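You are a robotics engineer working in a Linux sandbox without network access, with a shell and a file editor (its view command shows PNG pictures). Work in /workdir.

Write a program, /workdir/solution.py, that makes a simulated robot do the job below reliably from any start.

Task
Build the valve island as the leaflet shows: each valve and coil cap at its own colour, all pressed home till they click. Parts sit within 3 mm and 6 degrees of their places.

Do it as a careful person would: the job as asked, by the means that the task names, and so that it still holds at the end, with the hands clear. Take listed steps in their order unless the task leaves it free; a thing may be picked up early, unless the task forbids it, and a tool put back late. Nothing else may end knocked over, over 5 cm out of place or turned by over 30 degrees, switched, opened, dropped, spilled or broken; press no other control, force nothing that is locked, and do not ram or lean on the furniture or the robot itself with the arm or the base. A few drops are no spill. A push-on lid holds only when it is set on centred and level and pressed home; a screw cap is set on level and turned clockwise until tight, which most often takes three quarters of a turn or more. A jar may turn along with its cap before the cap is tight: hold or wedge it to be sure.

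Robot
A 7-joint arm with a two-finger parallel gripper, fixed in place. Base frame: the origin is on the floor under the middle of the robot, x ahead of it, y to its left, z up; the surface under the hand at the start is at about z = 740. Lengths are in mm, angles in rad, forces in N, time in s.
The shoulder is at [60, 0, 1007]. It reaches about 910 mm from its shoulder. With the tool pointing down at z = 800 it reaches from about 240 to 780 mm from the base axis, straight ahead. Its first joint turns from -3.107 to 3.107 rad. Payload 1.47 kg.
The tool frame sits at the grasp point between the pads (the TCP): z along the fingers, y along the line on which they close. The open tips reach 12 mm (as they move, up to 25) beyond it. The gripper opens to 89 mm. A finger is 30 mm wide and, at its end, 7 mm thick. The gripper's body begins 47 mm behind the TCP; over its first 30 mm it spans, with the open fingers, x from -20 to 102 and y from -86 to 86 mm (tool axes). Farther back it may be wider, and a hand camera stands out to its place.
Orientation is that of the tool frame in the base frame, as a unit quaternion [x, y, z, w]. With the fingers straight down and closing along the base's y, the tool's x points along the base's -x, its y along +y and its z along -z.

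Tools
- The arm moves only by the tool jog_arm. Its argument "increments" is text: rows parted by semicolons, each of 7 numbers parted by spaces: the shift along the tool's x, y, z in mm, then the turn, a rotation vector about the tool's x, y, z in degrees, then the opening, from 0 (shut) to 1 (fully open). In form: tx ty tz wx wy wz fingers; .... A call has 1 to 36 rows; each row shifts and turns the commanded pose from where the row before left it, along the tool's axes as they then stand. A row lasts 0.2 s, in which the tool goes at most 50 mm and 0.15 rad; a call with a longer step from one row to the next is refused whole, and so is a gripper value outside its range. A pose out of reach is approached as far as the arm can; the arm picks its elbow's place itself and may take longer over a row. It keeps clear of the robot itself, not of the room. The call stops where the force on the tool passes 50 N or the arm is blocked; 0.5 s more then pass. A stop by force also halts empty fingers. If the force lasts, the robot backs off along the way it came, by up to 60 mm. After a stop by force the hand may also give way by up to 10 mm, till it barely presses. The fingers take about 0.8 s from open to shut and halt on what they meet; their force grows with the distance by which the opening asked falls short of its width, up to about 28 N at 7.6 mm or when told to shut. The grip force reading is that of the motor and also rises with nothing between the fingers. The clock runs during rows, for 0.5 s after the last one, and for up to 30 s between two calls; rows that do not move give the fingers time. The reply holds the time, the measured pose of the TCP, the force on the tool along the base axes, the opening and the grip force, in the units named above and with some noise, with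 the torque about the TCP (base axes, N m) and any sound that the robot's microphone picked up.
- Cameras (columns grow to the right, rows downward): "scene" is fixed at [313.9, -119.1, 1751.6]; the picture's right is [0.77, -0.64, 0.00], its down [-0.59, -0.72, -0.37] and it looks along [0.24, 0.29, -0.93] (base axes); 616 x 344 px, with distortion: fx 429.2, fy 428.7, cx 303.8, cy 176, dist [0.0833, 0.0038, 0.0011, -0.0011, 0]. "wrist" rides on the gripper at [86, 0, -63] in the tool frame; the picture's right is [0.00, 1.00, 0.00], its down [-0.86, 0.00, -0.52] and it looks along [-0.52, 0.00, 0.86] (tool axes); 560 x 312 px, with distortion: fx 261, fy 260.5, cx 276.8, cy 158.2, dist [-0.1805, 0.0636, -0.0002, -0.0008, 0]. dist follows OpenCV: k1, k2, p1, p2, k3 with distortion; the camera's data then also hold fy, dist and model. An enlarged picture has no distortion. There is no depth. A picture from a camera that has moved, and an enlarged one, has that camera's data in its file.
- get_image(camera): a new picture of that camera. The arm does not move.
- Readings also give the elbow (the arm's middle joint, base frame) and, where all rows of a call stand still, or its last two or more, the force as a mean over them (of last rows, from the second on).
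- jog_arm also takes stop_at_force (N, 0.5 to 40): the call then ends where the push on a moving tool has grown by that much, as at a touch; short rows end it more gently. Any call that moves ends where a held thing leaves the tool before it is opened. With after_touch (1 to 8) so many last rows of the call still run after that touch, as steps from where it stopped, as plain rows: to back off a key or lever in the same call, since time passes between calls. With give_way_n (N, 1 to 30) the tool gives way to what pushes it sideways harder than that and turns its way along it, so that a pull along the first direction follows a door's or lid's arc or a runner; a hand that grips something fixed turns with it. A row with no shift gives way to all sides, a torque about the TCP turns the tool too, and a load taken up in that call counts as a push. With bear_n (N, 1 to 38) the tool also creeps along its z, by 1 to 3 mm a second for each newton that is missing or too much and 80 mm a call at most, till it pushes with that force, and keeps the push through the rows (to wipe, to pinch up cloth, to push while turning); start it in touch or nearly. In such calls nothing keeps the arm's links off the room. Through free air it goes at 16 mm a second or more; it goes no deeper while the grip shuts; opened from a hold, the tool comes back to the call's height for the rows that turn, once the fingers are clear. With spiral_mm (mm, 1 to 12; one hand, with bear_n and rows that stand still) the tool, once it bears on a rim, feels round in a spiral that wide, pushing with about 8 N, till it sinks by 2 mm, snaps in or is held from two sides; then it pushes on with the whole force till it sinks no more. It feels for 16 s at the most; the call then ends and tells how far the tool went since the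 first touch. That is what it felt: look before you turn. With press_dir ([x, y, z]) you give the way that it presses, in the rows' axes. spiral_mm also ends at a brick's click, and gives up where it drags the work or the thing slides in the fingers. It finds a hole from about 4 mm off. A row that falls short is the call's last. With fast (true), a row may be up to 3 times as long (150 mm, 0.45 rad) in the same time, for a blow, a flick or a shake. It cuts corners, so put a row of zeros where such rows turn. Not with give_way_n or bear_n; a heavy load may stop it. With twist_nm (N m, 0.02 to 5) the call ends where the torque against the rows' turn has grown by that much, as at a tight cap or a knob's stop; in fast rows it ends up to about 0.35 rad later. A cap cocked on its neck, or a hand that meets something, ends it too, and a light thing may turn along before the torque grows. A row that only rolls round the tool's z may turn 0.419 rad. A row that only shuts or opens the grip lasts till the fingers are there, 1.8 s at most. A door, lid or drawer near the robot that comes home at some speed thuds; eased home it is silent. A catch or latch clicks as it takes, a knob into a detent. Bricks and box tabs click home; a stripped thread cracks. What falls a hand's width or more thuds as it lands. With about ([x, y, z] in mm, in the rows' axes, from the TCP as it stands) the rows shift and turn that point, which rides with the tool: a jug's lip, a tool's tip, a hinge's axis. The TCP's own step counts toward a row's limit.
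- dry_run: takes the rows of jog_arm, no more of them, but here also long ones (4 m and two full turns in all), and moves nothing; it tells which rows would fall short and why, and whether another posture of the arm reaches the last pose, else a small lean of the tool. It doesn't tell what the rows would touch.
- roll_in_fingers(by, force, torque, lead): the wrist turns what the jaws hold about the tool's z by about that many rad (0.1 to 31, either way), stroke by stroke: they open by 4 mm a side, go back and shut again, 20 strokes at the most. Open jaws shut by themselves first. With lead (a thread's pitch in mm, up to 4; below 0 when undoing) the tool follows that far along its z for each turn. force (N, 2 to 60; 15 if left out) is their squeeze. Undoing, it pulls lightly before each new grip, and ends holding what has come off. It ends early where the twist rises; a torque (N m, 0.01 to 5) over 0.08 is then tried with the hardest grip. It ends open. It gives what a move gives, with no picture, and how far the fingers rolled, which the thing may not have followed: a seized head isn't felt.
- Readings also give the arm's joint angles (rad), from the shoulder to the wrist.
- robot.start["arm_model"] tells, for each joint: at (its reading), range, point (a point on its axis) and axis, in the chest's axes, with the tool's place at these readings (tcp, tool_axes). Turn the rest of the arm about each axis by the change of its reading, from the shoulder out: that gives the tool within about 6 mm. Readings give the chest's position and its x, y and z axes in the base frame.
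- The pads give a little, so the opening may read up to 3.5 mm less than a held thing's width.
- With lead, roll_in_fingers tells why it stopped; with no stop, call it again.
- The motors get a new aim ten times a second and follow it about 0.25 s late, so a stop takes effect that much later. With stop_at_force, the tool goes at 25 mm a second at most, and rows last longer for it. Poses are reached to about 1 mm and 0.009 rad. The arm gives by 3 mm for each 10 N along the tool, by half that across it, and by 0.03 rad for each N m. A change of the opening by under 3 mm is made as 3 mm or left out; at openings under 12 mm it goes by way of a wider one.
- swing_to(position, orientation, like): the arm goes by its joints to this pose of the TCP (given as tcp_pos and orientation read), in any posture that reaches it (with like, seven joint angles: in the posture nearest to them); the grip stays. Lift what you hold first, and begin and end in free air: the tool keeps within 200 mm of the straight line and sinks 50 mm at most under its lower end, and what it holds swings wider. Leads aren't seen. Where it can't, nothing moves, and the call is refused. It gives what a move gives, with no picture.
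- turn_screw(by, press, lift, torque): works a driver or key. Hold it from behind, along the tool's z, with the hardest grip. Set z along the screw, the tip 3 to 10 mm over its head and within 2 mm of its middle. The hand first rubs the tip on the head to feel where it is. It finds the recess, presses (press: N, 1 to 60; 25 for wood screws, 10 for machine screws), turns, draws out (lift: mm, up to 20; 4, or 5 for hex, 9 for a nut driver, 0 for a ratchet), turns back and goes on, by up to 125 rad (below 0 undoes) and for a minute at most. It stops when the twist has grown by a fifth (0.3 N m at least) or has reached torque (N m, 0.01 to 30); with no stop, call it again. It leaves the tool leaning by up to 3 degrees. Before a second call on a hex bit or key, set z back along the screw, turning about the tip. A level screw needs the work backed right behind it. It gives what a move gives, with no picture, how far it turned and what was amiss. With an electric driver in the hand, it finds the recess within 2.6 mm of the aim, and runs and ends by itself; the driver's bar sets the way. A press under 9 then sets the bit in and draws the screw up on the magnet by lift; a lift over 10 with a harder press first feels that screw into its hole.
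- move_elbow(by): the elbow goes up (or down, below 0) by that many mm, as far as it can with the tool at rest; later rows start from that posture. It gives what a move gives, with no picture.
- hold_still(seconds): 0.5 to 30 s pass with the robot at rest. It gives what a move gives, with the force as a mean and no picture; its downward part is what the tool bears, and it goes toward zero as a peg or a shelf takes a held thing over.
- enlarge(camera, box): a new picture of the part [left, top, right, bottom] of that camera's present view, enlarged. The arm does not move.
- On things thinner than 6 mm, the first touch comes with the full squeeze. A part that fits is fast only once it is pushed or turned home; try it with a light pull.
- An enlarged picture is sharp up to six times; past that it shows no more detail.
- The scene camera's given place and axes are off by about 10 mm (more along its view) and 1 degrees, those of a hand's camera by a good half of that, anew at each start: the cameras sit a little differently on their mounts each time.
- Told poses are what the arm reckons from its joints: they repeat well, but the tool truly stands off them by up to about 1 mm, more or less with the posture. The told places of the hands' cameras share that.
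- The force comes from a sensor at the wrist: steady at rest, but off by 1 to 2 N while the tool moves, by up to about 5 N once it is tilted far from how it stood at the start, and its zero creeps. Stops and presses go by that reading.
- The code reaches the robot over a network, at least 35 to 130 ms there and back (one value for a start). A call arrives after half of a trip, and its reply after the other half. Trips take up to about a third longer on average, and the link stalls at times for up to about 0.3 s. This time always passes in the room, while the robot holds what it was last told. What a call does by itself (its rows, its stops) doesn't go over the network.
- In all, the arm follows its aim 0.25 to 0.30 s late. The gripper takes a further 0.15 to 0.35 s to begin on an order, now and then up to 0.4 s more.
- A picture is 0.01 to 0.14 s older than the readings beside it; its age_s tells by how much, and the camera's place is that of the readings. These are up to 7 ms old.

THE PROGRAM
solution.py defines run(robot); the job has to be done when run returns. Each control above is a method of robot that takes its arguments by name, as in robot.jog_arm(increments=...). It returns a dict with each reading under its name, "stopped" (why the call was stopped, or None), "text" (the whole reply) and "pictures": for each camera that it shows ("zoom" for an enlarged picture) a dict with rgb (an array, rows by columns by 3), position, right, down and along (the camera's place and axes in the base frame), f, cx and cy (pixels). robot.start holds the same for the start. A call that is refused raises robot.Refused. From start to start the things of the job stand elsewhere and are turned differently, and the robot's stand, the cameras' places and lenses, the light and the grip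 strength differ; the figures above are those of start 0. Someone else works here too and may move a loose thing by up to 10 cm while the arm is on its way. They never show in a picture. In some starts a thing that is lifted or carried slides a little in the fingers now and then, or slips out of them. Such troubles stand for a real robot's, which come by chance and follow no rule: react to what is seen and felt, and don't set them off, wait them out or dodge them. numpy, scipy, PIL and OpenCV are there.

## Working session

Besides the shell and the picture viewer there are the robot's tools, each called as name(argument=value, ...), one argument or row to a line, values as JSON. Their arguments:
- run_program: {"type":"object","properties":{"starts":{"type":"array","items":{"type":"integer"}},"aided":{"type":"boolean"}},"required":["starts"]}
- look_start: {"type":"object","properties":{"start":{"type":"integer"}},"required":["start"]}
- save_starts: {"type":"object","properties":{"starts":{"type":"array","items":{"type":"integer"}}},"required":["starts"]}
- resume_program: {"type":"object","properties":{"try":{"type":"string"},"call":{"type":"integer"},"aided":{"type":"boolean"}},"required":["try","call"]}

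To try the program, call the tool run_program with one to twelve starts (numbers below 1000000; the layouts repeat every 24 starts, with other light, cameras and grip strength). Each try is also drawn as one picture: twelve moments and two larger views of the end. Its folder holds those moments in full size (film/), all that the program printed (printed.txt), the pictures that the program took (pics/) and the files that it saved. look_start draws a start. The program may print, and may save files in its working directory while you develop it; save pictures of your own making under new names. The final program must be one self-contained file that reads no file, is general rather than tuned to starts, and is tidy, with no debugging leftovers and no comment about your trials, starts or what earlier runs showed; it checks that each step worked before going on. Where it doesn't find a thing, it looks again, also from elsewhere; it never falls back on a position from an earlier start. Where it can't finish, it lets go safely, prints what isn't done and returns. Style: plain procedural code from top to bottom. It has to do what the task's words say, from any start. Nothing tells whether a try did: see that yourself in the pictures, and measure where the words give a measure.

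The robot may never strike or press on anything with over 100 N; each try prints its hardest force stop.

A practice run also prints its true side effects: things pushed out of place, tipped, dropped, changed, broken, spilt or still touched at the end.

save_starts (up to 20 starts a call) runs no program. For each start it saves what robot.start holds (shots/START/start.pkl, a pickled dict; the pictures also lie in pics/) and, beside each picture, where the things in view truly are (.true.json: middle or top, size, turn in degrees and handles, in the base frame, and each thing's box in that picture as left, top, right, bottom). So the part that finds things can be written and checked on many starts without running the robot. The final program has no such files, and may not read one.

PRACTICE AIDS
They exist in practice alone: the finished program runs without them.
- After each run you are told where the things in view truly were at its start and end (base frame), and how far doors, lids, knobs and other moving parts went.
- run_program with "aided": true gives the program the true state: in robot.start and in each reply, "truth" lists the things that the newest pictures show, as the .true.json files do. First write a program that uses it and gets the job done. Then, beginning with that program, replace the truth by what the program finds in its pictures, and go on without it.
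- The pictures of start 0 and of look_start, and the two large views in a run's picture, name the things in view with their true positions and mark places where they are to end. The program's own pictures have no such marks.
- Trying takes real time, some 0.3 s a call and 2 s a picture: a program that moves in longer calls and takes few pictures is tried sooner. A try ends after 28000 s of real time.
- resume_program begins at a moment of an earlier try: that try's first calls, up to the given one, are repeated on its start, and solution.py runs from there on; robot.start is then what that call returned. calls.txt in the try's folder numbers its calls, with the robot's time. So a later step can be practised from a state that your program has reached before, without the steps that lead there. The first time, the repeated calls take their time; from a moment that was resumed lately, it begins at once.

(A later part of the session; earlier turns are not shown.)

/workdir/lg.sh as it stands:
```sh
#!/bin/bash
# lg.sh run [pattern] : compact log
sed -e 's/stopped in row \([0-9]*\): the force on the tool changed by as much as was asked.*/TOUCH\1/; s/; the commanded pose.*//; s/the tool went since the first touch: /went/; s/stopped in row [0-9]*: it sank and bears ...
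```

run_program(
  starts=[117,118,119,120,123,124,125,126],
  aided=false,
)

```text
start 117: the program ran to its end; ended at 1334 s after 845 calls; force stops 0; side effects: none; picture: runs/036_start117/film.png
truly, at the start (base frame, mm): solenoid coil middle [581.0, -393.0, 759.0], turned -178.0 degrees; solenoid coil middle [530.0, -460.0, 762.0], turned -79.0 degrees; solenoid coil middle [589.0, -465.0, 762.0], turned -130.0 degrees; solenoid coil middle [556.0, -537.0, 762.0], turned 106.0 degrees; green valve middle [750.0, 142.0, 764.0], turned 36.0 degrees; green coil cap middle [514.0, -388.0, 756.0], turned 88.0 degrees; blue valve middle [609.0, 23.0, 752.0], turned -164.0 degrees; blue coil cap middle [471.0, -413.0, 756.0], turned -130.0 degrees; red valve middle [749.0, -59.0, 761.0], turned -130.0 degrees; red coil cap middle [439.0, -452.0, 756.0], turned -130.0 degrees; yellow valve middle [710.0, -28.0, 763.0], turned -144.0 degrees; yellow coil cap middle [519.0, -302.0, 750.0], turned -43.0 degrees; bronze silencer middle [387.0, -281.0, 747.0], turned 105.0 degrees; bronze silencer middle [551.0, -256.0, 749.0], turned 45.0 degrees; inlet elbow middle [788.0, -264.0, 758.0], turned -78.0 degrees; coil board middle [495.0, -434.0, 750.0], turned -130.0 degrees
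truly, at the end (base frame, mm): solenoid coil middle [634.0, -268.0, 813.0], turned -135.0 degrees; solenoid coil middle [664.0, -237.0, 813.0], turned -135.0 degrees; solenoid coil middle [603.0, -299.0, 813.0], turned -135.0 degrees; green valve middle [688.0, -198.0, 799.0], turned -135.0 degrees; blue valve middle [657.0, -229.0, 799.0], turned -135.0 degrees; blue coil cap middle [664.0, -236.0, 834.0], turned -169.0 degrees; red valve middle [626.0, -260.0, 799.0], turned -135.0 degrees; red coil cap middle [633.0, -268.0, 834.0], turned -35.0 degrees; yellow valve middle [595.0, -291.0, 799.0], turned -135.0 degrees; yellow coil cap middle [602.0, -298.0, 834.0], turned -100.0 degrees; bronze silencer middle [554.0, -309.0, 780.0], turned 105.0 degrees; bronze silencer middle [578.0, -333.0, 780.0], turned 105.0 degrees; inlet elbow middle [717.0, -162.0, 781.0], turned -135.0 degrees; stop tube middle [291.0, -504.0, 759.0], turned -135.0 degrees; coil board middle [495.0, -434.0, 750.0], turned -130.0 degrees; clear barrel middle [225.0, -569.0, 784.0], turned -135.0 degrees
The valve island is built.

start 118: the program ran to its end; ended at 1340 s after 859 calls; force stops 0; side effects: none; picture: runs/036_start118/film.png
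truly, at the start (base frame, mm): solenoid coil middle [647.0, 84.0, 753.0], turned 137.0 degrees; solenoid coil middle [541.0, -102.0, 762.0], turned -19.0 degrees; solenoid coil middle [720.0, 144.0, 753.0], turned 151.0 degrees; solenoid coil middle [630.0, -154.0, 762.0], turned 177.0 degrees; green valve middle [341.0, 428.0, 761.0], turned 163.0 degrees; green coil cap middle [532.0, 104.0, 751.0], turned 167.0 degrees; blue valve middle [351.0, 275.0, 752.0], turned -158.0 degrees; blue coil cap middle [498.0, -80.0, 756.0], turned -97.0 degrees; red valve middle [463.0, 490.0, 756.0], turned 105.0 degrees; red coil cap middle [492.0, -130.0, 756.0], turned -97.0 degrees; yellow valve middle [524.0, 385.0, 764.0], turned 98.0 degrees; yellow coil cap middle [451.0, 100.0, 747.0], turned -148.0 degrees; bronze silencer middle [511.0, 209.0, 747.0], turned 166.0 degrees; bronze silencer middle [449.0, -6.0, 756.0], turned 115.0 degrees; inlet elbow middle [609.0, 441.0, 751.0], turned -7.0 degrees; valve board middle [487.0, 392.0, 750.0], turned -75.0 degrees
truly, at the end (base frame, mm): solenoid coil middle [586.0, 159.0, 813.0], turned -91.0 degrees; solenoid coil middle [587.0, 115.0, 813.0], turned -90.0 degrees; solenoid coil middle [587.0, 247.0, 813.0], turned -90.0 degrees; solenoid coil middle [587.0, 203.0, 813.0], turned -90.0 degrees; green coil cap middle [587.0, 247.0, 834.0], turned -115.0 degrees; blue coil cap middle [587.0, 203.0, 834.0], turned -148.0 degrees; red valve middle [577.0, 159.0, 799.0], turned -90.0 degrees; red coil cap middle [587.0, 159.0, 835.0], turned -65.0 degrees; yellow valve middle [577.0, 115.0, 799.0], turned -90.0 degrees; yellow coil cap middle [587.0, 115.0, 834.0], turned 136.0 degrees; bronze silencer middle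 [560.0, 73.0, 780.0], turned -90.0 degrees; bronze silencer middle [594.0, 73.0, 780.0], turned -150.0 degrees; coil board middle [530.0, -84.0, 750.0], turned -97.0 degrees; stop tube middle [512.0, -250.0, 759.0], turned -90.0 degrees; clear barrel middle [512.0, -343.0, 784.0], turned -90.0 degrees; bumper ring middle [587.0, -250.0, 754.0], turned -90.0 degrees
blue valve: the hand met something, or lost what it held
coil: the hand met something, or lost what it held
Not done: red cap

start 119: the program ran to its end; ended at 1440 s after 938 calls; force stops 0; side effects: none; picture: runs/036_start119/film.png
truly, at the start (base frame, mm): solenoid coil middle [674.0, 228.0, 753.0], turned 176.0 degrees; solenoid coil middle [632.0, 94.0, 762.0], turned 169.0 degrees; solenoid coil middle [666.0, 311.0, 753.0], turned -157.0 degrees; solenoid coil middle [765.0, 32.0, 753.0], turned 53.0 degrees; green valve middle [412.0, 595.0, 752.0], turned -80.0 degrees; green coil cap middle [558.0, 195.0, 747.0], turned 70.0 degrees; blue valve middle [395.0, 517.0, 752.0], turned 132.0 degrees; blue coil cap middle [555.0, 95.0, 756.0], turned -90.0 degrees; red valve middle [613.0, 636.0, 787.0], turned -100.0 degrees; red coil cap middle [555.0, 45.0, 756.0], turned -90.0 degrees; yellow valve middle [600.0, 565.0, 787.0], turned -100.0 degrees; yellow coil cap middle [429.0, 240.0, 747.0], turned 139.0 degrees; bronze silencer middle [735.0, 310.0, 747.0], turned -137.0 degrees; bronze silencer middle [447.0, 136.0, 747.0], turned 20.0 degrees; inlet elbow middle [463.0, 350.0, 758.0], turned -68.0 degrees; coil board middle [587.0, 95.0, 750.0], turned -90.0 degrees
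truly, at the end (base frame, mm): solenoid coil middle [587.0, 398.0, 813.0], turned -90.0 degrees; solenoid coil middle [588.0, 309.0, 813.0], turned -90.0 degrees; solenoid coil middle [587.0, 265.0, 813.0], turned -90.0 degrees; solenoid coil middle [587.0, 353.0, 813.0], turned -90.0 degrees; green valve middle [577.0, 397.0, 799.0], turned -90.0 degrees; green coil cap middle [587.0, 397.0, 834.0], turned -57.0 degrees; blue valve middle [577.0, 353.0, 799.0], turned -90.0 degrees; blue coil cap middle [587.0, 353.0, 834.0], turned -79.0 degrees; red valve middle [577.0, 309.0, 799.0], turned -90.0 degrees; red coil cap middle [587.0, 309.0, 834.0], turned -72.0 degrees; yellow valve middle [577.0, 265.0, 799.0], turned -90.0 degrees; yellow coil cap middle [587.0, 265.0, 834.0], turned 128.0 degrees; bronze silencer middle [594.0, 223.0, 780.0], turned -149.0 degrees; bronze silencer middle [560.0, 223.0, 780.0], turned 150.0 degrees; inlet elbow middle [572.0, 443.0, 781.0], turned -89.0 degrees; coil board middle [587.0, 95.0, 750.0], turned -90.0 degrees
coil: the part is not where it was
The valve island is built.

start 120: the program ran to its end; ended at 1191 s after 773 calls; force stops 0; side effects: none; picture: runs/036_start120/film.png
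truly, at the start (base frame, mm): solenoid coil middle [674.0, -2.0, 753.0], turned 163.0 degrees; solenoid coil middle [573.0, -181.0, 762.0], turned 101.0 degrees; solenoid coil middle [707.0, 56.0, 753.0], turned 10.0 degrees; solenoid coil middle [760.0, -144.0, 753.0], turned 95.0 degrees; green valve middle [432.0, 437.0, 752.0], turned -67.0 degrees; green coil cap middle [525.0, -98.0, 756.0], turned -82.0 degrees; blue valve middle [410.0, 277.0, 752.0], turned 23.0 degrees; blue coil cap middle [532.0, -148.0, 756.0], turned -82.0 degrees; red valve middle [599.0, 409.0, 787.0], turned -90.0 degrees; red coil cap middle [539.0, -197.0, 756.0], turned -82.0 degrees; yellow valve middle [599.0, 337.0, 787.0], turned -90.0 degrees; yellow coil cap middle [664.0, 90.0, 747.0], turned 32.0 degrees; bronze silencer middle [504.0, 46.0, 747.0], turned 136.0 degrees; bronze silencer middle [533.0, 118.0, 751.0], turned 1.0 degrees; inlet elbow middle [604.0, 280.0, 749.0], turned -46.0 degrees; valve board middle [587.0, 373.0, 750.0], turned -90.0 degrees
truly, at the end (base frame, mm): solenoid coil middle [587.0, 153.0, 813.0], turned -90.0 degrees; solenoid coil middle [587.0, 109.0, 813.0], turned -90.0 degrees; solenoid coil middle [587.0, 64.0, 813.0], turned -90.0 degrees; solenoid coil middle [587.0, 197.0, 813.0], turned -90.0 degrees; green valve middle [577.0, 197.0, 799.0], turned -90.0 degrees; green coil cap middle [587.0, 197.0, 834.0], turned -9.0 degrees; blue valve middle [577.0, 153.0, 799.0], turned -90.0 degrees; blue coil cap middle [587.0, 153.0, 834.0], turned 48.0 degrees; red valve middle [577.0, 109.0, 799.0], turned -90.0 degrees; red coil cap middle [588.0, 109.0, 834.0], turned -120.0 degrees; yellow valve middle [577.0, 65.0, 799.0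], turned -90.0 degrees; yellow coil cap middle [587.0, 65.0, 834.0], turned 79.0 degrees; bronze silencer middle [594.0, 23.0, 780.0], turned -150.0 degrees; bronze silencer middle [560.0, 23.0, 780.0], turned 90.0 degrees; inlet elbow middle [572.0, 243.0, 781.0], turned -89.0 degrees; stop tube middle [512.0, -300.0, 759.0], turned -90.0 degrees
The valve island is built.

start 123: the program ran to its end; ended at 1278 s after 774 calls; force stops 0; side effects: none; picture: runs/036_start123/film.png
truly, at the start (base frame, mm): solenoid coil middle [617.0, -19.0, 762.0], turned -90.0 degrees; solenoid coil middle [630.0, -62.0, 762.0], turned -112.0 degrees; solenoid coil middle [679.0, -19.0, 762.0], turned -90.0 degrees; solenoid coil middle [647.0, -149.0, 757.0], turned 72.0 degrees; green valve middle [457.0, 465.0, 764.0], turned 107.0 degrees; green coil cap middle [456.0, 101.0, 747.0], turned 31.0 degrees; blue valve middle [494.0, 297.0, 752.0], turned 27.0 degrees; blue coil cap middle [532.0, -90.0, 756.0], turned -72.0 degrees; red valve middle [581.0, 505.0, 763.0], turned 106.0 degrees; red coil cap middle [516.0, -162.0, 747.0], turned 4.0 degrees; yellow valve middle [584.0, 407.0, 787.0], turned -73.0 degrees; yellow coil cap middle [348.0, 20.0, 747.0], turned -128.0 degrees; bronze silencer middle [716.0, 62.0, 747.0], turned -151.0 degrees; bronze silencer middle [506.0, 134.0, 747.0], turned 178.0 degrees; inlet elbow middle [522.0, 492.0, 758.0], turned 3.0 degrees; valve board middle [562.0, 438.0, 750.0], turned -73.0 degrees
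truly, at the end (base frame, mm): solenoid coil middle [586.0, 160.0, 813.0], turned -91.0 degrees; solenoid coil middle [587.0, 116.0, 813.0], turned -91.0 degrees; solenoid coil middle [587.0, 204.0, 813.0], turned -90.0 degrees; solenoid coil middle [587.0, 248.0, 813.0], turned -89.0 degrees; green valve middle [577.0, 247.0, 799.0], turned -90.0 degrees; green coil cap middle [587.0, 247.0, 834.0], turned 86.0 degrees; blue valve middle [577.0, 203.0, 799.0], turned -90.0 degrees; blue coil cap middle [587.0, 203.0, 834.0], turned -40.0 degrees; red valve middle [577.0, 159.0, 799.0], turned -90.0 degrees; red coil cap middle [587.0, 159.0, 834.0], turned -49.0 degrees; yellow valve middle [577.0, 115.0, 799.0], turned -90.0 degrees; yellow coil cap middle [587.0, 115.0, 834.0], turned -155.0 degrees; bronze silencer middle [594.0, 73.0, 780.0], turned -149.0 degrees; bronze silencer middle [560.0, 73.0, 780.0], turned 150.0 degrees; inlet elbow middle [572.0, 294.0, 781.0], turned -94.0 degrees; stop tube middle [512.0, -250.0, 759.0], turned -90.0 degrees
The valve island is built.

start 124: the program ran to its end; ended at 1258 s after 840 calls; force stops 0; side effects: none; picture: runs/036_start124/film.png
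truly, at the start (base frame, mm): solenoid coil middle [131.0, -617.0, 762.0], turned 180.0 degrees; solenoid coil middle [-14.0, -637.0, 753.0], turned -96.0 degrees; solenoid coil middle [210.0, -683.0, 753.0], turned 123.0 degrees; solenoid coil middle [36.0, -768.0, 753.0], turned 49.0 degrees; green valve middle [583.0, -362.0, 756.0], turned 84.0 degrees; green coil cap middle [145.0, -555.0, 756.0], turned 180.0 degrees; blue valve middle [484.0, -426.0, 758.0], turned 174.0 degrees; blue coil cap middle [95.0, -555.0, 756.0], turned 180.0 degrees; red valve middle [644.0, -500.0, 763.0], turned -6.0 degrees; red coil cap middle [-9.0, -417.0, 747.0], turned -3.0 degrees; yellow valve middle [526.0, -568.0, 761.0], turned 132.0 degrees; yellow coil cap middle [108.0, -454.0, 749.0], turned 0.0 degrees; bronze silencer middle [372.0, -497.0, 747.0], turned 92.0 degrees; bronze silencer middle [58.0, -594.0, 756.0], turned 104.0 degrees; inlet elbow middle [339.0, -468.0, 758.0], turned -122.0 degrees; coil board middle [95.0, -587.0, 750.0], turned 180.0 degrees
truly, at the end (base frame, mm): solenoid coil middle [353.0, -587.0, 813.0], turned -180.0 degrees; solenoid coil middle [397.0, -587.0, 813.0], turned 180.0 degrees; solenoid coil middle [265.0, -587.0, 813.0], turned 180.0 degrees; solenoid coil middle [309.0, -587.0, 813.0], turned 180.0 degrees; green valve middle [397.0, -577.0, 799.0], turned 180.0 degrees; green coil cap middle [397.0, -587.0, 834.0], turned 130.0 degrees; blue valve middle [353.0, -577.0, 799.0], turned -180.0 degrees; blue coil cap middle [353.0, -587.0, 834.0], turned -171.0 degrees; red valve middle [309.0, -577.0, 799.0], turned -180.0 degrees; red coil cap middle [309.0, -587.0, 834.0], turned -10.0 degrees; yellow valve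 middle [265.0, -577.0, 799.0], turned 180.0 degrees; yellow coil cap middle [265.0, -587.0, 834.0], turned -172.0 degrees; bronze silencer middle [223.0, -594.0, 780.0], turned 121.0 degrees; bronze silencer middle [223.0, -560.0, 780.0], turned 59.0 degrees; inlet elbow middle [443.0, -572.0, 781.0], turned 177.0 degrees; stop tube middle [-100.0, -512.0, 759.0], turned -180.0 degrees
The valve island is built.

start 125: the program did not end by itself; ended at 1084 s after 746 calls; force stops 0; side effects: none; picture: runs/036_start125/film.png
truly, at the start (base frame, mm): solenoid coil middle [595.0, -26.0, 762.0], turned -122.0 degrees; solenoid coil middle [603.0, -120.0, 762.0], turned -2.0 degrees; solenoid coil middle [717.0, 123.0, 753.0], turned -147.0 degrees; solenoid coil middle [649.0, -130.0, 762.0], turned -166.0 degrees; green valve middle [502.0, 516.0, 757.0], turned 91.0 degrees; green coil cap middle [555.0, -5.0, 756.0], turned -90.0 degrees; blue valve middle [423.0, 404.0, 752.0], turned 1.0 degrees; blue coil cap middle [555.0, -55.0, 756.0], turned -90.0 degrees; red valve middle [584.0, 513.0, 756.0], turned 34.0 degrees; red coil cap middle [445.0, -153.0, 747.0], turned 155.0 degrees; yellow valve middle [607.0, 387.0, 787.0], turned -88.0 degrees; yellow coil cap middle [386.0, -57.0, 747.0], turned 21.0 degrees; bronze silencer middle [483.0, 100.0, 747.0], turned 52.0 degrees; bronze silencer middle [437.0, 115.0, 747.0], turned 147.0 degrees; inlet elbow middle [706.0, 319.0, 758.0], turned 80.0 degrees; stop tube middle [512.0, -250.0, 759.0], turned -90.0 degrees
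truly, at the end (base frame, mm): solenoid coil middle [587.0, 203.0, 813.0], turned -90.0 degrees; solenoid coil middle [588.0, 159.0, 813.0], turned -90.0 degrees; solenoid coil middle [587.0, 115.0, 813.0], turned -90.0 degrees; solenoid coil middle [587.0, 247.0, 813.0], turned -90.0 degrees; green valve middle [577.0, 247.0, 799.0], turned -90.0 degrees; green coil cap middle [587.0, 247.0, 834.0], turned -74.0 degrees; blue valve middle [577.0, 203.0, 799.0], turned -90.0 degrees; blue coil cap middle [587.0, 203.0, 834.0], turned -69.0 degrees; red valve middle [577.0, 159.0, 799.0], turned -90.0 degrees; red coil cap middle [587.0, 159.0, 834.0], turned 174.0 degrees; yellow valve middle [577.0, 115.0, 799.0], turned -90.0 degrees; yellow coil cap middle [587.0, 115.0, 834.0], turned 92.0 degrees; bronze silencer middle [497.0, 159.0, 747.0], turned -73.0 degrees; bronze silencer middle [594.0, 73.0, 780.0], turned -150.0 degrees; inlet elbow middle [706.0, 319.0, 758.0], turned 80.0 degrees; valve board middle [594.0, 423.0, 750.0], turned -88.0 degrees
silencer: the hand met something, or lost what it held
silencer: the hand met something, or lost what it held
silencer: a swing was stopped: the held thing left the tool; the commanded pose is now the measured one

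start 126: the program ran to its end; ended at 1949 s after 1250 calls; force stops 0; side effects: none; picture: runs/036_start126/film.png
truly, at the start (base frame, mm): solenoid coil middle [423.0, -521.0, 762.0], turned -135.0 degrees; solenoid coil middle [340.0, -589.0, 762.0], turned -132.0 degrees; solenoid coil middle [563.0, -485.0, 753.0], turned -39.0 degrees; solenoid coil middle [416.0, -615.0, 762.0], turned -135.0 degrees; green coil cap middle [424.0, -431.0, 750.0], turned -16.0 degrees; blue valve middle [600.0, -149.0, 761.0], turned -136.0 degrees; blue coil cap middle [371.0, -506.0, 756.0], turned 165.0 degrees; red valve middle [801.0, -135.0, 752.0], turned 100.0 degrees; red coil cap middle [318.0, -537.0, 756.0], turned -135.0 degrees; yellow valve middle [639.0, -211.0, 785.0], turned 22.0 degrees; yellow coil cap middle [350.0, -182.0, 747.0], turned 109.0 degrees; bronze silencer middle [471.0, -325.0, 747.0], turned -74.0 degrees; bronze silencer middle [358.0, -674.0, 747.0], turned 115.0 degrees; inlet elbow middle [493.0, -251.0, 749.0], turned 0.0 degrees; coil board middle [376.0, -525.0, 750.0], turned -135.0 degrees; stop tube middle [185.0, -610.0, 759.0], turned -135.0 degrees
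truly, at the end (base frame, mm): solenoid coil middle [559.0, -343.0, 813.0], turned -135.0 degrees; solenoid coil middle [590.0, -311.0, 813.0], turned -135.0 degrees; solenoid coil middle [497.0, -405.0, 813.0], turned -135.0 degrees; solenoid coil middle [527.0, -374.0, 813.0], turned -135.0 degrees; green valve middle [582.0, -304.0, 799.0], turned -135.0 degrees; green coil cap middle [589.0, -311.0, 834.0], turned -157.0 degrees; blue valve middle [552.0, -335.0, 799.0], turned -135.0 degrees; red valve middle [520.0, -366.0, 799.0], turned -135.0 degrees; red coil cap middle [527.0, -373.0, 834.0], turned -178.0 degrees; yellow valve middle [489.0, -398.0, 799.0], turned -135.0 degrees; yellow coil cap middle [497.0, -405.0, 834.0], turned 102.0 degrees; bronze silencer middle [472.0, -439.0, 780.0], turned -135.0 degrees; bronze silencer middle [447.0, -415.0, 780.0], turned 46.0 degrees; inlet elbow middle [611.0, -268.0, 781.0], turned -133.0 degrees; stop tube middle [185.0, -610.0, 759.0], turned -135.0 degrees; coil board middle [376.0, -525.0, 750.0], turned -135.0 degrees
coil: the hand met something, or lost what it held
green cap: the fingers did not close on the part as they should
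silencer: the hand met something, or lost what it held
silencer: the part is not where it was
silencer: a swing was stopped: the held thing left the tool; the commanded pose is now the measured one
elbow: the part is not where it was
elbow: no free way leads there
Not done: blue valve
```

```bash
cd /workdir && python3 sm.py 036 && ./lg.sh 036_start125 | tail -14; ls runs/036_start125; tail -5 runs/036_start125/calls.txt; tail -20 runs/036_start125/printed.txt
```

```text
== 036_start117
 survey64['elbow'] |73 greval 17/45 ! 17N |114 bluval 64/30 ! 21N |159 redval 15/15* |182 redval 44/45 ! 20N |220 yelval 8/0* |242 yelval 45/45 ! 20N |282 coi 20/0 12N |317 coi 1/0 12N |350 coi 0/0 13N |384 coi 15/15 13N |419 grecap 1/0 ! 23N |457 blucap 1/0 ! 14N |490 redcap 1/0 ! 14N |525 yelcap 12/15 ! 24N |565 sil 10/4* |593 sil 49/45 ! 22N |632 sil 34/60 4N ! TOP27N survey720 |726 elb 30/30* |749 elb 60/20* |773 elb 31/60 ! 25N <<845 The valve island is bu>>
== 036_start118
 survey64 |71 greval 30/60 ! 18N |111 bluval 31/60 FAR LOST <<123 the hand met something>> survey173 |179 bluval 29/60 FAR ! 27N |220 redval 10/15* |246 redval 44/45 ! 24N |289 yelval 24/60 FAR ! 24N |328 coi 1/0 LOST <<339 the hand met something>> survey389 |395 coi 1/0 13N |431 coi 46/45 13N |467 coi 15/15 FAR felt 13N |503 coi 0/0 12N |535 grecap 13/15 ! 22N |572 blucap 1/0 ! 12N |607 redcap 2/0 23N ! |644 yelcap 1/0 ! 20N |681 sil 5/4* |704 sil 49/45 ! 15N |739 sil 49/45 ! 23N |777 elb 44/2* |801 elb 42/45 FAR ! 27N <<859 red cap>>
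== 036_start119
 survey71 |79 greval 30/60 ! 22N |120 bluval 1/0* |142 bluval 30/60 ! 13N |178 redval 50/None |198 redval 30/60 ! 26N |236 yelval 30/30 ! 21N |273 coi 0/0 <<278 the part is not where >> survey328 |334 coi 1/0 felt 12N |372 coi 1/0 14N |409 coi 0/0 14N |444 coi 15/15 13N |483 grecap 15/None |504 grecap 60/15* |537 grecap 59/30 ! 24N |575 blucap 2/0 ! 18N |611 redcap 2/0 ! 18N |647 yelcap 2/0 ! 21N |684 sil 16/16* |706 sil 64/30 ! 18N |742 sil 4/4* |764 sil 34/60 ! 17N |798 elb 29/30* |821 elb 60/21* |847 elb 4/0* |870 elb 60/30 ! 26N <<937 The valve island is bu>>
== 036_start120
 survey64 |70 elb 16/5* FAR |95 greval 30/60 ! 22N |133 bluval 30/60 ! 23N |169 redval 0/0 ! 14N |206 yelval 2/0 FAR ! 16N |244 coi 15/15 felt 12N |282 coi 0/0 felt 13N |319 coi 1/0 12N |354 coi 0/0 FAR felt 13N |391 grecap 2/0 25N ! TOP30N |451 blucap 2/0 ! 22N |489 redcap 2/0 ! 18N |522 yelcap 1/0 ! 18N |558 sil 4/4* |582 sil 50/45 ! 18N |618 sil 4/4* |644 sil 34/60 ! 22N |684 elb 50/45 FAR 4N turn-7.3 ! TOP23N <<773 The valve island is bu>>
== 036_start123
 survey64 |72 greval 38/45 FAR ! 22N |110 bluval 29/60 ! 21N |153 redval 44/45 ! 13N |192 yelval 0/0 FAR ! 14N |229 coi 6/30 felt 13N |267 coi 0/0 felt 12N |302 coi 1/0 felt 12N |339 coi 0/0 felt 12N |376 grecap 2/0 23N ! TOP24N |434 blucap 3/0 ! 23N |470 redcap 13/15 ! 16N |504 yelcap 1/0 ! 22N |541 sil 4/4* |567 sil 50/45 ! 15N |604 sil 4/4* |629 sil 49/45 ! 21N |667 elb 21/18* |691 elb 60/24* |717 elb 44/45 ! 18N <<772 The valve island is bu>>
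== 036_start124
 survey69 |77 sil 4/4* |101 greval 40/60 ! 14N |141 bluval 40/45 ! 13N |180 redval 44/30 ! 20N |225 yelval 30/60 ! 18N |264 coi 15/None |287 coi 1/0 12N |320 coi 1/0 13N |358 coi 15/15 13N |396 coi 1/0 12N |430 grecap 1/0 ! 13N |466 blucap 0/0 25N ! TOP31N |527 redcap 2/0 ! 13N |562 yelcap 55/30 ! 13N |604 sil 49/45 24N ! TOP26N |666 sil 4/4* |690 sil 49/45 40N ! TOP28N |755 elb 15/50* |778 elb 60/30 ! 21N <<838 The valve island is bu>>
== 036_start125
 survey64 |71 greval 35/45* |97 greval 29/60 ! 26N |138 bluval 31/60 ! 19N |176 redval 35/45* |203 redval 44/45 ! 16N |243 yelval 0/0 ! 17N |279 coi 0/0 14N |313 coi 1/0 felt 12N |350 coi 1/0 FAR felt felt 12N |389 coi 0/0 14N |423 grecap 1/0 ! 17N |458 blucap 2/0 ! 18N |495 redcap 2/0 ! 22N |530 yelcap 2/0 23N ! TOP26N |588 sil 4/4* FAR |610 sil 64/30 FAR ! 13N |646 sil 4/4* thud <<655 the hand met something>> |662 sil 49/45 LOST <<671 the hand met something>> |679 sil 3/4* thud <<689 the held thing left th>> survey739
== 036_start126
 survey67 |73 sil 5/4* |97 greval 15/15* |121 greval 31/60 FAR ! 20N TOP27N |179 bluval 29/60 28N TOP43N TOP42N TOP44N |285 bluval 5/0 |315 redval 45/45* |339 redval 30/60 ! 14N |374 yelval 1/0 felt ! 21N |415 coi 1/0 felt 12N |451 coi 1/0 felt felt 13N |492 coi 15/15 LOST <<502 the hand met something>> |510 coi 0/0 FAR 13N |546 coi 1/0 felt 13N |583 grecap 19/None <<593 the fingers did not cl>> |602 grecap 2/None |624 grecap 61/15* |649 grecap 56/30 ! 15N |688 blucap 2/0 30N !, ! TOP25N |754 redcap 1/0 ! 15N |789 yelcap 2/0 ! 17N |828 sil 36/60 LOST <<840 the hand met something>> |848 sil 11/11* <<852 the part is not where >> survey900 |906 sil 49/45 thud <<917 the held thing left th>> survey965 |972 sil 64/30 ! 19N |1010 sil 34/60 39N ! |1055 elb 16/10* |1079 elb 9/None LOST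 |1101 elb 47/62* <<1108 the part is not where >> |1116 elb 60/21* FAR |1143 elb 30/60 <<1144 no free way leads ther>> |1151 elb 31/60 16N |1188 elb 28/15 FAR ! 22N <<1248 blue valve>>
[662] move: silencer cost 5.9 axis [ 1. -0. 0.] lean 49/45 w13.4 open 22.0 way 0 at [ 99. -52. -24.]
[666] glance: silencer n1 c0.98 e0.59 near 0.59 far 0.63 moved [-0.2 -0.1 -0.2 0. 0. -0. ]
[670] grip: gap 12.3 for 13.4 slack [ 0.5 0. 0.1 -0. -0.1 0. ] F[0.6, 0.2, 0.3]
[671] [0.7, 0.4, 0.2] stopped in row 3: the held thing left the tool
[671] PRINT: silencer: the hand met something, or lost what it held
[679] inspect: silencer n3 c0.96 e0.53 
[679] misfit: 42.9 -41.4 93.3 -2.4 False
[679] move: silencer cost 9.5 axis [ 1. 0. -0.] lean 3/4 w15.0 open 22.0 way 11 at [114. -76. -24.]
[683] glance: silencer n1 c0.98 e0.62 near 0.62 far 0.61 moved [ 0.2 -0.1 0.1 -0. -0.1 -0. ]
[687] grip: gap 17.1 for 15.0 slack [ 0.4 0. 0.6 0. -0. -0. ] F[-0.3, -0.2, 0.2]
[689] reply: swing_to [-1.1, 0.0, -0.2] heard: thud ; stopped: the held thing left the tool
[689] PRINT: silencer: a swing was stopped: the held thing left the tool
[697] inspect: silencer n3 c0.98 e0.18 
[739] survey: missing []
calls.txt
film
film.png
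log.txt
pics
printed.txt
solution.py
742 1077.5 s swing_to
743 1077.6 s enlarge
744 1080.5 s swing_to
745 1083.3 s swing_to
746 1084.3 s enlarge
silencer: the hand met something, or lost what it held
silencer: the hand met something, or lost what it held
silencer: a swing was stopped: the held thing left the tool; the commanded pose is now the measured one
```

```bash
cd /workdir && ./lg.sh 036_start118 | grep -A22 "move: red cap" | cut -c1-200 | head -40; echo; ./lg.sh 036_start126 | grep -A28 "move: blue valve" | cut -c1-200 | tail -26
```

```text
[607] move: red cap cost 1.5 axis [ 1. -0. 0.] lean 2/0 w19.0 open 26.0 way 0 at [311. -85. -22.]
[611] glance: red cap n1 c1.00 e0.58 near 0.58 far 0.58 moved [-0.2 -0. -0.1 -0. 0.1 0. ]
[615] grip: gap 18.9 for 19.0 slack [ 0.3 0. 0.2 -0. -0.2 -0. ] F[0.3, 0.6, -0.1]
[619] glance: red cap n1 c0.98 e0.53 near 0.53 far 0.52 moved [ 0.1 0.2 0.1 0. -0. -0. ]
[621] lowered: [0.2 0. 2. ] F[0.1, 0.3, 0.0] gap 18.9 TOUCH7
[622] push: h 4.4 xy [593.4 158.5] d [-0.9 -0. -3.4] F[ 0.1 -0.1 5.7] T[-0.06, 0.0, -0.01] rot [ 0.1 -0.6 -0. ]
[623] push: h 4.2 xy [594.1 159. ] d [-2.4 -0.8 -6.7] F[-0.8 -0.5 9.6] T[-0.05, 0.06, -0.01] rot [ 0. -0.3 0. ]
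[624] push: h 4.0 xy [594.2 159.1] d [ -3.5 -1.2 -10. ] F[ 0.3 0. 13. ] T[-0.06, 0.05, -0.01] rot [ 0.2 -0.1 -0. ]
[625] push: h 3.8 xy [594.2 159.3] d [ -4.3 -1.6 -13.3] F[-1. -0.3 17.4] T[-0.04, 0.13, 0.0] rot [-0.2 0. 0. ]
[626] push: h 3.8 xy [594.2 159.4] d [ -4.7 -1.8 -14.5] F[ 0.2 -0.1 18.3] T[-0.06, 0.08, -0.01] rot [-0.1 -0.1 0. ]
[627] push: h 3.1 xy [594.1 159.2] d [ -5.5 -1.9 -17.3] F[-2.4 -0.7 23.4] T[-0.05, 0.22, 0.0] rot [ 0.1 0. -0. ]
[628] push: h -0.1 xy [594.1 159.2] d [ -6.7 -2.2 -17.6] F[ 0.2 0.1 22.9] T[-0.04, 0.19, 0.01] rot [ 0.1 -0.2 0.1]
[628] pressed: [-0.5 0.7 -2.6] F[0.3, 0.6, 22.5] gap 18.9 
[630] [0.2, 0.1, -0.4] heard: snap
[638] inspect: red cap n3 c0.99 e0.55 
[638] misfit: 1.4 1.4 15.2 0 True
[644] inspect: yellow cap n3 c0.99 e0.67 
[644] misfit: 137.4 -86.1 0.7 0 False
[644] move: yellow cap cost 1.4 axis [1. 0. 0.] lean 1/0 w19.0 open 26.0 way 0 at [ 81. -127. -31.]
[648] glance: yellow cap n1 c0.99 e0.62 near 0.62 far 0.66 moved [0. 0.3 0. 0.1 0. 0. ]
[652] grip: gap 18.9 for 19.0 slack [-0.5 -0. 0. 0. 0. 0. ] F[0.2, 0.3, -0.1]
[656] glance: yellow cap n1 c0.95 e0.60 near 0.60 far 0.61 moved [ 0. 0.1 0. 0. 0. -0. ]
[658] lowered: [-0.3 -0.1 7.1] F[0.0, 0.3, -0.2] gap 18.9 TOUCH5

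[306] inspect: blue valve n3 c0.85 e0.56 
[306] misfit: 1.5 3.0 5.2 -0.1 True
[315] inspect: red valve n3 c0.99 e0.60 
[315] misfit: 370.5 -34.1 90.0 -13.2 False
[315] move: red valve cost 7.7 axis [0. 0. 1.] lean 45/45 w27.7 open 36.0 way 3 at [-356. 13. -20.]
[319] glance: red valve n1 c1.00 e0.61 near 0.61 far 0.62 moved [ 0.2 0. -0.2 -0.1 0. -0. ]
[323] grip: gap 28.1 for 27.7 slack [-0.6 -0. 0.1 -0. -0.2 -0. ] F[0.2, 0.7, 0.4]
[328] glance: red valve n1 c1.00 e0.58 near 0.58 far 0.58 moved [-0.2 0.2 0.2 -0. 0. 0.3]
[330] set down at: 0.2
[339] inspect: red valve n3 c0.98 e0.58 
[339] misfit: 230.2 -34.4 89.9 -103.7 False
[339] move: red valve cost 2.9 axis [ 0. 1. -0.] lean 30/60 w53.7 open 62.0 way 0 at [ -88. -216. -20.]
[343] glance: red valve n1 c0.97 e0.53 near 0.53 far 0.58 moved [-0.2 -0.1 0.1 -0. -0.1 0. ]
[347] grip: gap 54.0 for 53.7 slack [ 0.1 0. -0.2 0. 0.1 -0. ] F[-0.6, 0.4, 0.6]
[352] glance: red valve n1 c0.89 e0.44 near 0.44 far 0.55 moved [-0.3 0.1 0. -0.1 -0.2 -0.1]
[354] lowered: [-0.5 0.4 7.3] F[0.0, 0.7, -0.3] gap 54.0 TOUCH5
[355] push: h 9.7 xy [ 508.5 -379.5] d [-1.1 0.6 -3.4] F[0. 0.9 5.9] T[0.17, -0.01, -0.08] rot [ 0.1 -0.2 -0. ]
[356] push: h 7.3 xy [ 508. -379.4] d [-1.3 1.2 -4.5] F[-0.4 0.4 8.3] T[0.15, -0.11, -0.13] rot [ 0. -0.2 0.1]
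[357] push: h 6.2 xy [ 508.1 -379.4] d [-2.2 1.8 -6.9] F[ 0.9 -0.4 11.9] T[0.17, -0.17, -0.13] rot [-0.1 -0.5 0.1]
[358] push: h 5.5 xy [ 507.9 -379.3] d [-2.6 2.1 -9.7] F[-0.3 0.4 15.6] T[0.24, -0.19, -0.15] rot [ 0.2 -0.4 0.2]
[359] [2.3, -1.0, 12.6] heard: snap
[359] push: h 2.1 xy [ 508.1 -379. ] d [-3.3 2.3 -8.8] F[ 2.4 -1.7 13.9] T[0.18, -0.24, 0.05] rot [-0.2 -0. -0.1]
[359] pressed: [-0.3 -0.3 -0.4] F[2.3, -1.0, 12.6] gap 54.0 heard: snap
[368] inspect: red valve n3 c0.90 e0.55 
[368] misfit: 0.3 0.1 0.7 -0.0 True
[374] inspect: yellow valve n3 c0.96 e0.54 
```

```bash
cd /workdir && cat /sys/fs/cgroup/memory.events 2>/dev/null; cat /sys/fs/cgroup/memory.max /sys/fs/cgroup/memory.peak 2>/dev/null; dmesg 2>/dev/null | tail -5; free -m; ls -la runs/036_start12[3-6]/ | grep -E "log.txt|rec.pkl|film.png|calls"; ./lg.sh 036_start126 | awk -F'[][]' '$2>=179 && $2<=306' | grep -v "push:" | cut -c1-170; ./lg.sh 036_start126 | awk -F'[][]' '$2>=190 && $2<=232' | grep "push:" | cut -c1-170
```

```text
               total        used        free      shared  buff/cache   available
Mem:            3984         292        3766          13         100        3692
Swap:              0           0           0
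-rw-r--r--   1 agent agent     15605 Jan  1  1970 calls.txt
-rw-r--r--   1 agent agent   1234386 Jan  1  1970 film.png
-rw-r--r--   1 agent agent     33777 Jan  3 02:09 log.txt
-rw-r--r--   1 agent agent 225503623 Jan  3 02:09 rec.pkl
-rw-r--r--   1 agent agent     16970 Jan  1  1970 calls.txt
-rw-r--r--   1 agent agent   1289358 Jan  1  1970 film.png
-rw-r--r--   1 agent agent     33459 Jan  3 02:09 log.txt
-rw-r--r--   1 agent agent 219464905 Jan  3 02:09 rec.pkl
-rw-r--r--   1 agent agent   15015 Jan  1  1970 calls.txt
-rw-r--r--   1 agent agent 1262383 Jan  1  1970 film.png
-rw-r--r--   1 agent agent   29836 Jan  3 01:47 log.txt
-rw-r--r--   1 agent agent     25984 Jan  1  1970 calls.txt
-rw-r--r--   1 agent agent   1318209 Jan  1  1970 film.png
-rw-r--r--   1 agent agent     50578 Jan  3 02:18 log.txt
-rw-r--r--   1 agent agent 301912576 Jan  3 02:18 rec.pkl
[179] inspect: blue valve n3 c0.96 e0.58 
[179] misfit: 181.2 -25.0 89.2 14.9 False
[179] move: blue valve cost 4.8 axis [ 0. 1. -0.] lean 29/60 w53.7 open 62.0 way 0 at [-161. -95. -11.]
[183] glance: blue valve n1 c0.95 e0.65 near 0.65 far 0.66 moved [ 0.1 0.2 -0.2 0. -0.2 0.2]
[187] grip: gap 54.0 for 53.7 slack [ 0.2 0. -0.7 -0. 0.2 -0. ] F[0.1, 0.7, -0.2]
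[194] glance: blue valve n1 c0.83 e0.51 near 0.51 far 0.56 moved [-0. 0.3 0.2 -0. -0.4 0.2]
[196] lowered: [-0.6 -0. 7.8] F[0.1, 0.0, -0.8] gap 54.0 TOUCH4
[205] pressed: [ 1.6 -0. -3.3] F[1.6, -2.2, 27.3] gap 54.0 
[214] inspect: blue valve n3 c0.88 e0.55 
[214] misfit: 1.0 4.5 5.2 2.6 False
[230] top press: [-0.9 5. -2.6] F[-1.4, 0.8, 1.4] gap 0.0 
[237] inspect: blue valve n3 c0.85 e0.47 
[237] misfit: 1.3 1.8 5.4 0.3 False
[253] top press: [-3.4 1.3 0.6] F[-0.4, 0.8, 1.1] gap 0.0 
[261] inspect: blue valve n3 c0.88 e0.50 
[261] misfit: 1.4 2.5 4.6 0.1 False
[277] top press: [-0.1 0.6 -0.1] F[-0.1, 0.4, 1.1] gap 0.0 
[285] inspect: blue valve n3 c0.90 e0.53 
[285] misfit: 1.3 2.4 5.1 0.1 False
[285] move: blue valve cost 0.6 axis [-0. -1. -0.] lean 5/0 w53.7 open 66.0 way 0 at [-22. 0. 2.]
[289] glance: blue valve n1 c0.96 e0.55 near 0.55 far 0.57 moved [-0.4 -0. -0.1 0. -0.1 0.1]
[293] grip: gap 54.0 for 53.7 slack [ 0.1 0. 0.3 0. 0. -0. ] F[1.8, -2.4, -0.3]
[306] inspect: blue valve n3 c0.85 e0.56 
[306] misfit: 1.5 3.0 5.2 -0.1 True
[197] push: h 9.0 xy [ 535.8 -350.9] d [-0.7 -0.2 -2.2] F[-0.2 -1.4 3.4] T[0.06, -0.04, -0.02] rot [-0.1 -0.1 -0.1]
[198] push: h 8.3 xy [ 535.9 -351. ] d [-1.6 0.2 -5. ] F[-0.3 -0.1 7.8] T[0.12, -0.09, -0.05] rot [-0.2 -0.2 0.3]
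[199] push: h 7.3 xy [ 535.8 -351.2] d [-2.3 0.9 -7.5] F[ 0.2 -0.7 11.7] T[0.16, -0.18, -0.05] rot [-0.2 -0.4 0.3]
[200] push: h 6.2 xy [ 535.7 -351.4] d [-2.9 1.4 -9.9] F[-0.8 -1.1 16.2] T[0.2, -0.15, 0.14] rot [ 0.3 -0.4 0. ]
[201] push: h 6.0 xy [ 535.8 -351.3] d [ -3.5 1.4 -11.8] F[-0.2 0. 19. ] T[0.29, -0.25, 0.09] rot [ 0.1 -0.1 0.2]
[202] push: h 5.6 xy [ 535.7 -351.5] d [ -4.2 2.1 -14.9] F[-0.3 -0.8 22.8] T[0.35, -0.3, 0.08] rot [-0. -0.4 -0.1]
[203] push: h 3.7 xy [ 534.9 -352.2] d [ -4.2 3.2 -16.5] F[-1.7 0.1 25.5] T[0.4, -0.32, -0.03] rot [-0.1 0. -0.3]
[204] push: h 2.1 xy [ 534.7 -352.4] d [ -5. 3.9 -18.4] F[-1.1 -1. 28.4] T[0.34, -0.3, -0.14] rot [ 0. -0.2 -0.3]
[205] push: h -0.8 xy [ 534.6 -352.6] d [ -5.8 4.4 -19. ] F[ 1.8 -2.6 28.1] T[0.31, -0.33, -0.22] rot [-0.1 -0. 0.1]
[219] push: h 7.8 xy [ 555.2 -346.4] d [-1.1 0.5 -3.3] F[-0.1 -0.8 5.1] T[-0.01, -0.05, -0.01] rot [-0.2 -0.4 -0. ]
[220] push: h 7.7 xy [ 555.2 -346.4] d [-1.9 0.8 -6.7] F[-0.1 0.4 9.1] T[-0.03, -0.02, -0.02] rot [ 0.1 -0.3 0.1]
[221] push: h 7.7 xy [ 555.3 -346.4] d [ -2.8 1.4 -10.2] F[ 0.1 -0.7 12.5] T[-0.03, -0.04, -0.03] rot [-0.3 -0.1 0.1]
[222] push: h 7.4 xy [ 555.5 -347.2] d [ -3.7 2.5 -13.4] F[-1. -0.2 17.2] T[-0.04, 0.0, 0.0] rot [-0.4 -0.1 0. ]
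[223] push: h 6.7 xy [ 556.4 -348.2] d [ -5.5 4. -16.2] F[ 0.9 -1. 19.5] T[-0.08, -0.09, -0.01] rot [-0.3 -0.2 0. ]
[224] push: h 6.5 xy [ 556.6 -348.9] d [ -6.3 5. -19.5] F[ 2.5 -1.9 22.8] T[-0.1, -0.12, 0.0] rot [-0. -0.6 -0.4]
[225] push: h 5.6 xy [ 557.5 -349.6] d [ -7.5 5.8 -22.1] F[ 1.8 -2.4 25.8] T[-0.12, -0.18, -0.05] rot [-0. -0.1 -0. ]
[226] push: h 5.3 xy [ 558. -349.8] d [ -8.5 6.1 -25.3] F[ 1.4 -1.8 30.2] T[-0.08, -0.13, -0.03] rot [-0.1 -0.2 0.1]
[227] push: h 5.4 xy [ 558.2 -349.7] d [ -9.2 6.2 -28.9] F[ 0.9 -1.6 34.2] T[-0.04, -0.13, -0.01] rot [-0.3 -0.2 0.1]
[228] push: h 5.4 xy [ 558.4 -349.6] d [-10. 6.3 -32.4] F[ 0.7 -0.8 38. ] T[-0.01, -0.17, -0.05] rot [ 0.1 -0.1 0.1]
[229] push: h 5.3 xy [ 559.1 -349.2] d [-11.3 6.2 -35.8] F[-0.2 1.6 43.1] T[0.03, -0.12, -0.1] rot [ 0. -0.4 -0. ]
```

```bash
cd /workdir && cat R.py | head -60; python3 R.py 036_start118 638; cp v/a.png v/b118.png; python3 R.py 036_start126 221 306
```

```text
from L import *
import os
_K=[]
def kinds():
    if not _K: _K.append(make_kinds())
    return _K[0]
def rundir(r): return sorted(glob.glob(f'/workdir/runs/{int(r):03d}_start*'))[0] if '_' not in str(r) else f'/workdir/runs/{r}'
def rec(r):
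    Rr=pickle.load(open(rundir(r)+'/rec.pkl','rb'))
    for e in Rr:
        for v in getattr(e,'views',[]): v.rgb=np.ascontiguousarray(cv2.imdecode(v.png,1)[...,::-1])
    return Rr
def jobof(Rr,e=None):
    S=[x for x in Rr if x.tag=='survey'][0]
    job=Bag(manifold=S.manifold,fixtures=S.fixtures,foreign=unfor(S.foreign),balance=S.balance,arm=S.arm,lens=S.lens,random=np.random.default_rng(0),failures=[],held=None,gap=60)
    note_heights(job)
    job.parts=list_parts(job) if 0 else [Bag(kind=kinds()[n],pose=p,home=False,stops=[],seat=job.manifold@pose(place=q)) for (n,p),q in zip((e or S).parts,SEATS)]
    return job
SEATS=[(x,0,0) for x in STATIONS.values()]+[(x,10,28) for x in STATIONS.values()]+[(x,10,55) for x in STATIONS.values()]+[(108,17,0),(108,-17,0),(-112,0,0)]
def ready(job,e):
    part=job.parts[e.index]
    for v in e.views: imagine(job,develop(job,v),placed_parts(job,without=part))
    return part
def show(Rr,calls,out='v/a.png',cols=4,scale=1.0,lines=True):
    ims=[]
    for e in Rr:
        if e.call in calls and hasattr(e,'views'):
            job=jobof(Rr,e); part=ready(job,e)
            for v in e.views:
                im=draw(part.kind.form,e.pose,v,scale=1.4) if lines else cv2.resize((255*(v.rgb[:,:,::-1]/255.)**.75).astype(np.uint8),None,fx=1.4,fy=1.4)
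                w=im.shape[1]; h=im.shape[0]; im=np.ascontiguousarray(im[:,(w-int(h*1.15))//2:(w+int(h*1.15))//2]); cv2.putText(im,f'{e.call} {e.tag}',(4,16),0,.55,(255,255,255)); ims.append(im)
    mont(ims,cols,out,scale)
def state(Rr,call):
    st=[e for e in Rr if e.tag=='state' and e.call<=call][-1]
    job=jobof(Rr); vars(job).update(st.job)
    for p,q in zip(job.parts,st.parts): vars(p).update(q)
    refresh(job); return job
if __name__=='__main__':
    show(rec(sys.argv[1]),[int(c) for c in sys.argv[2:] if c!='n'],lines='n' not in sys.argv)
```

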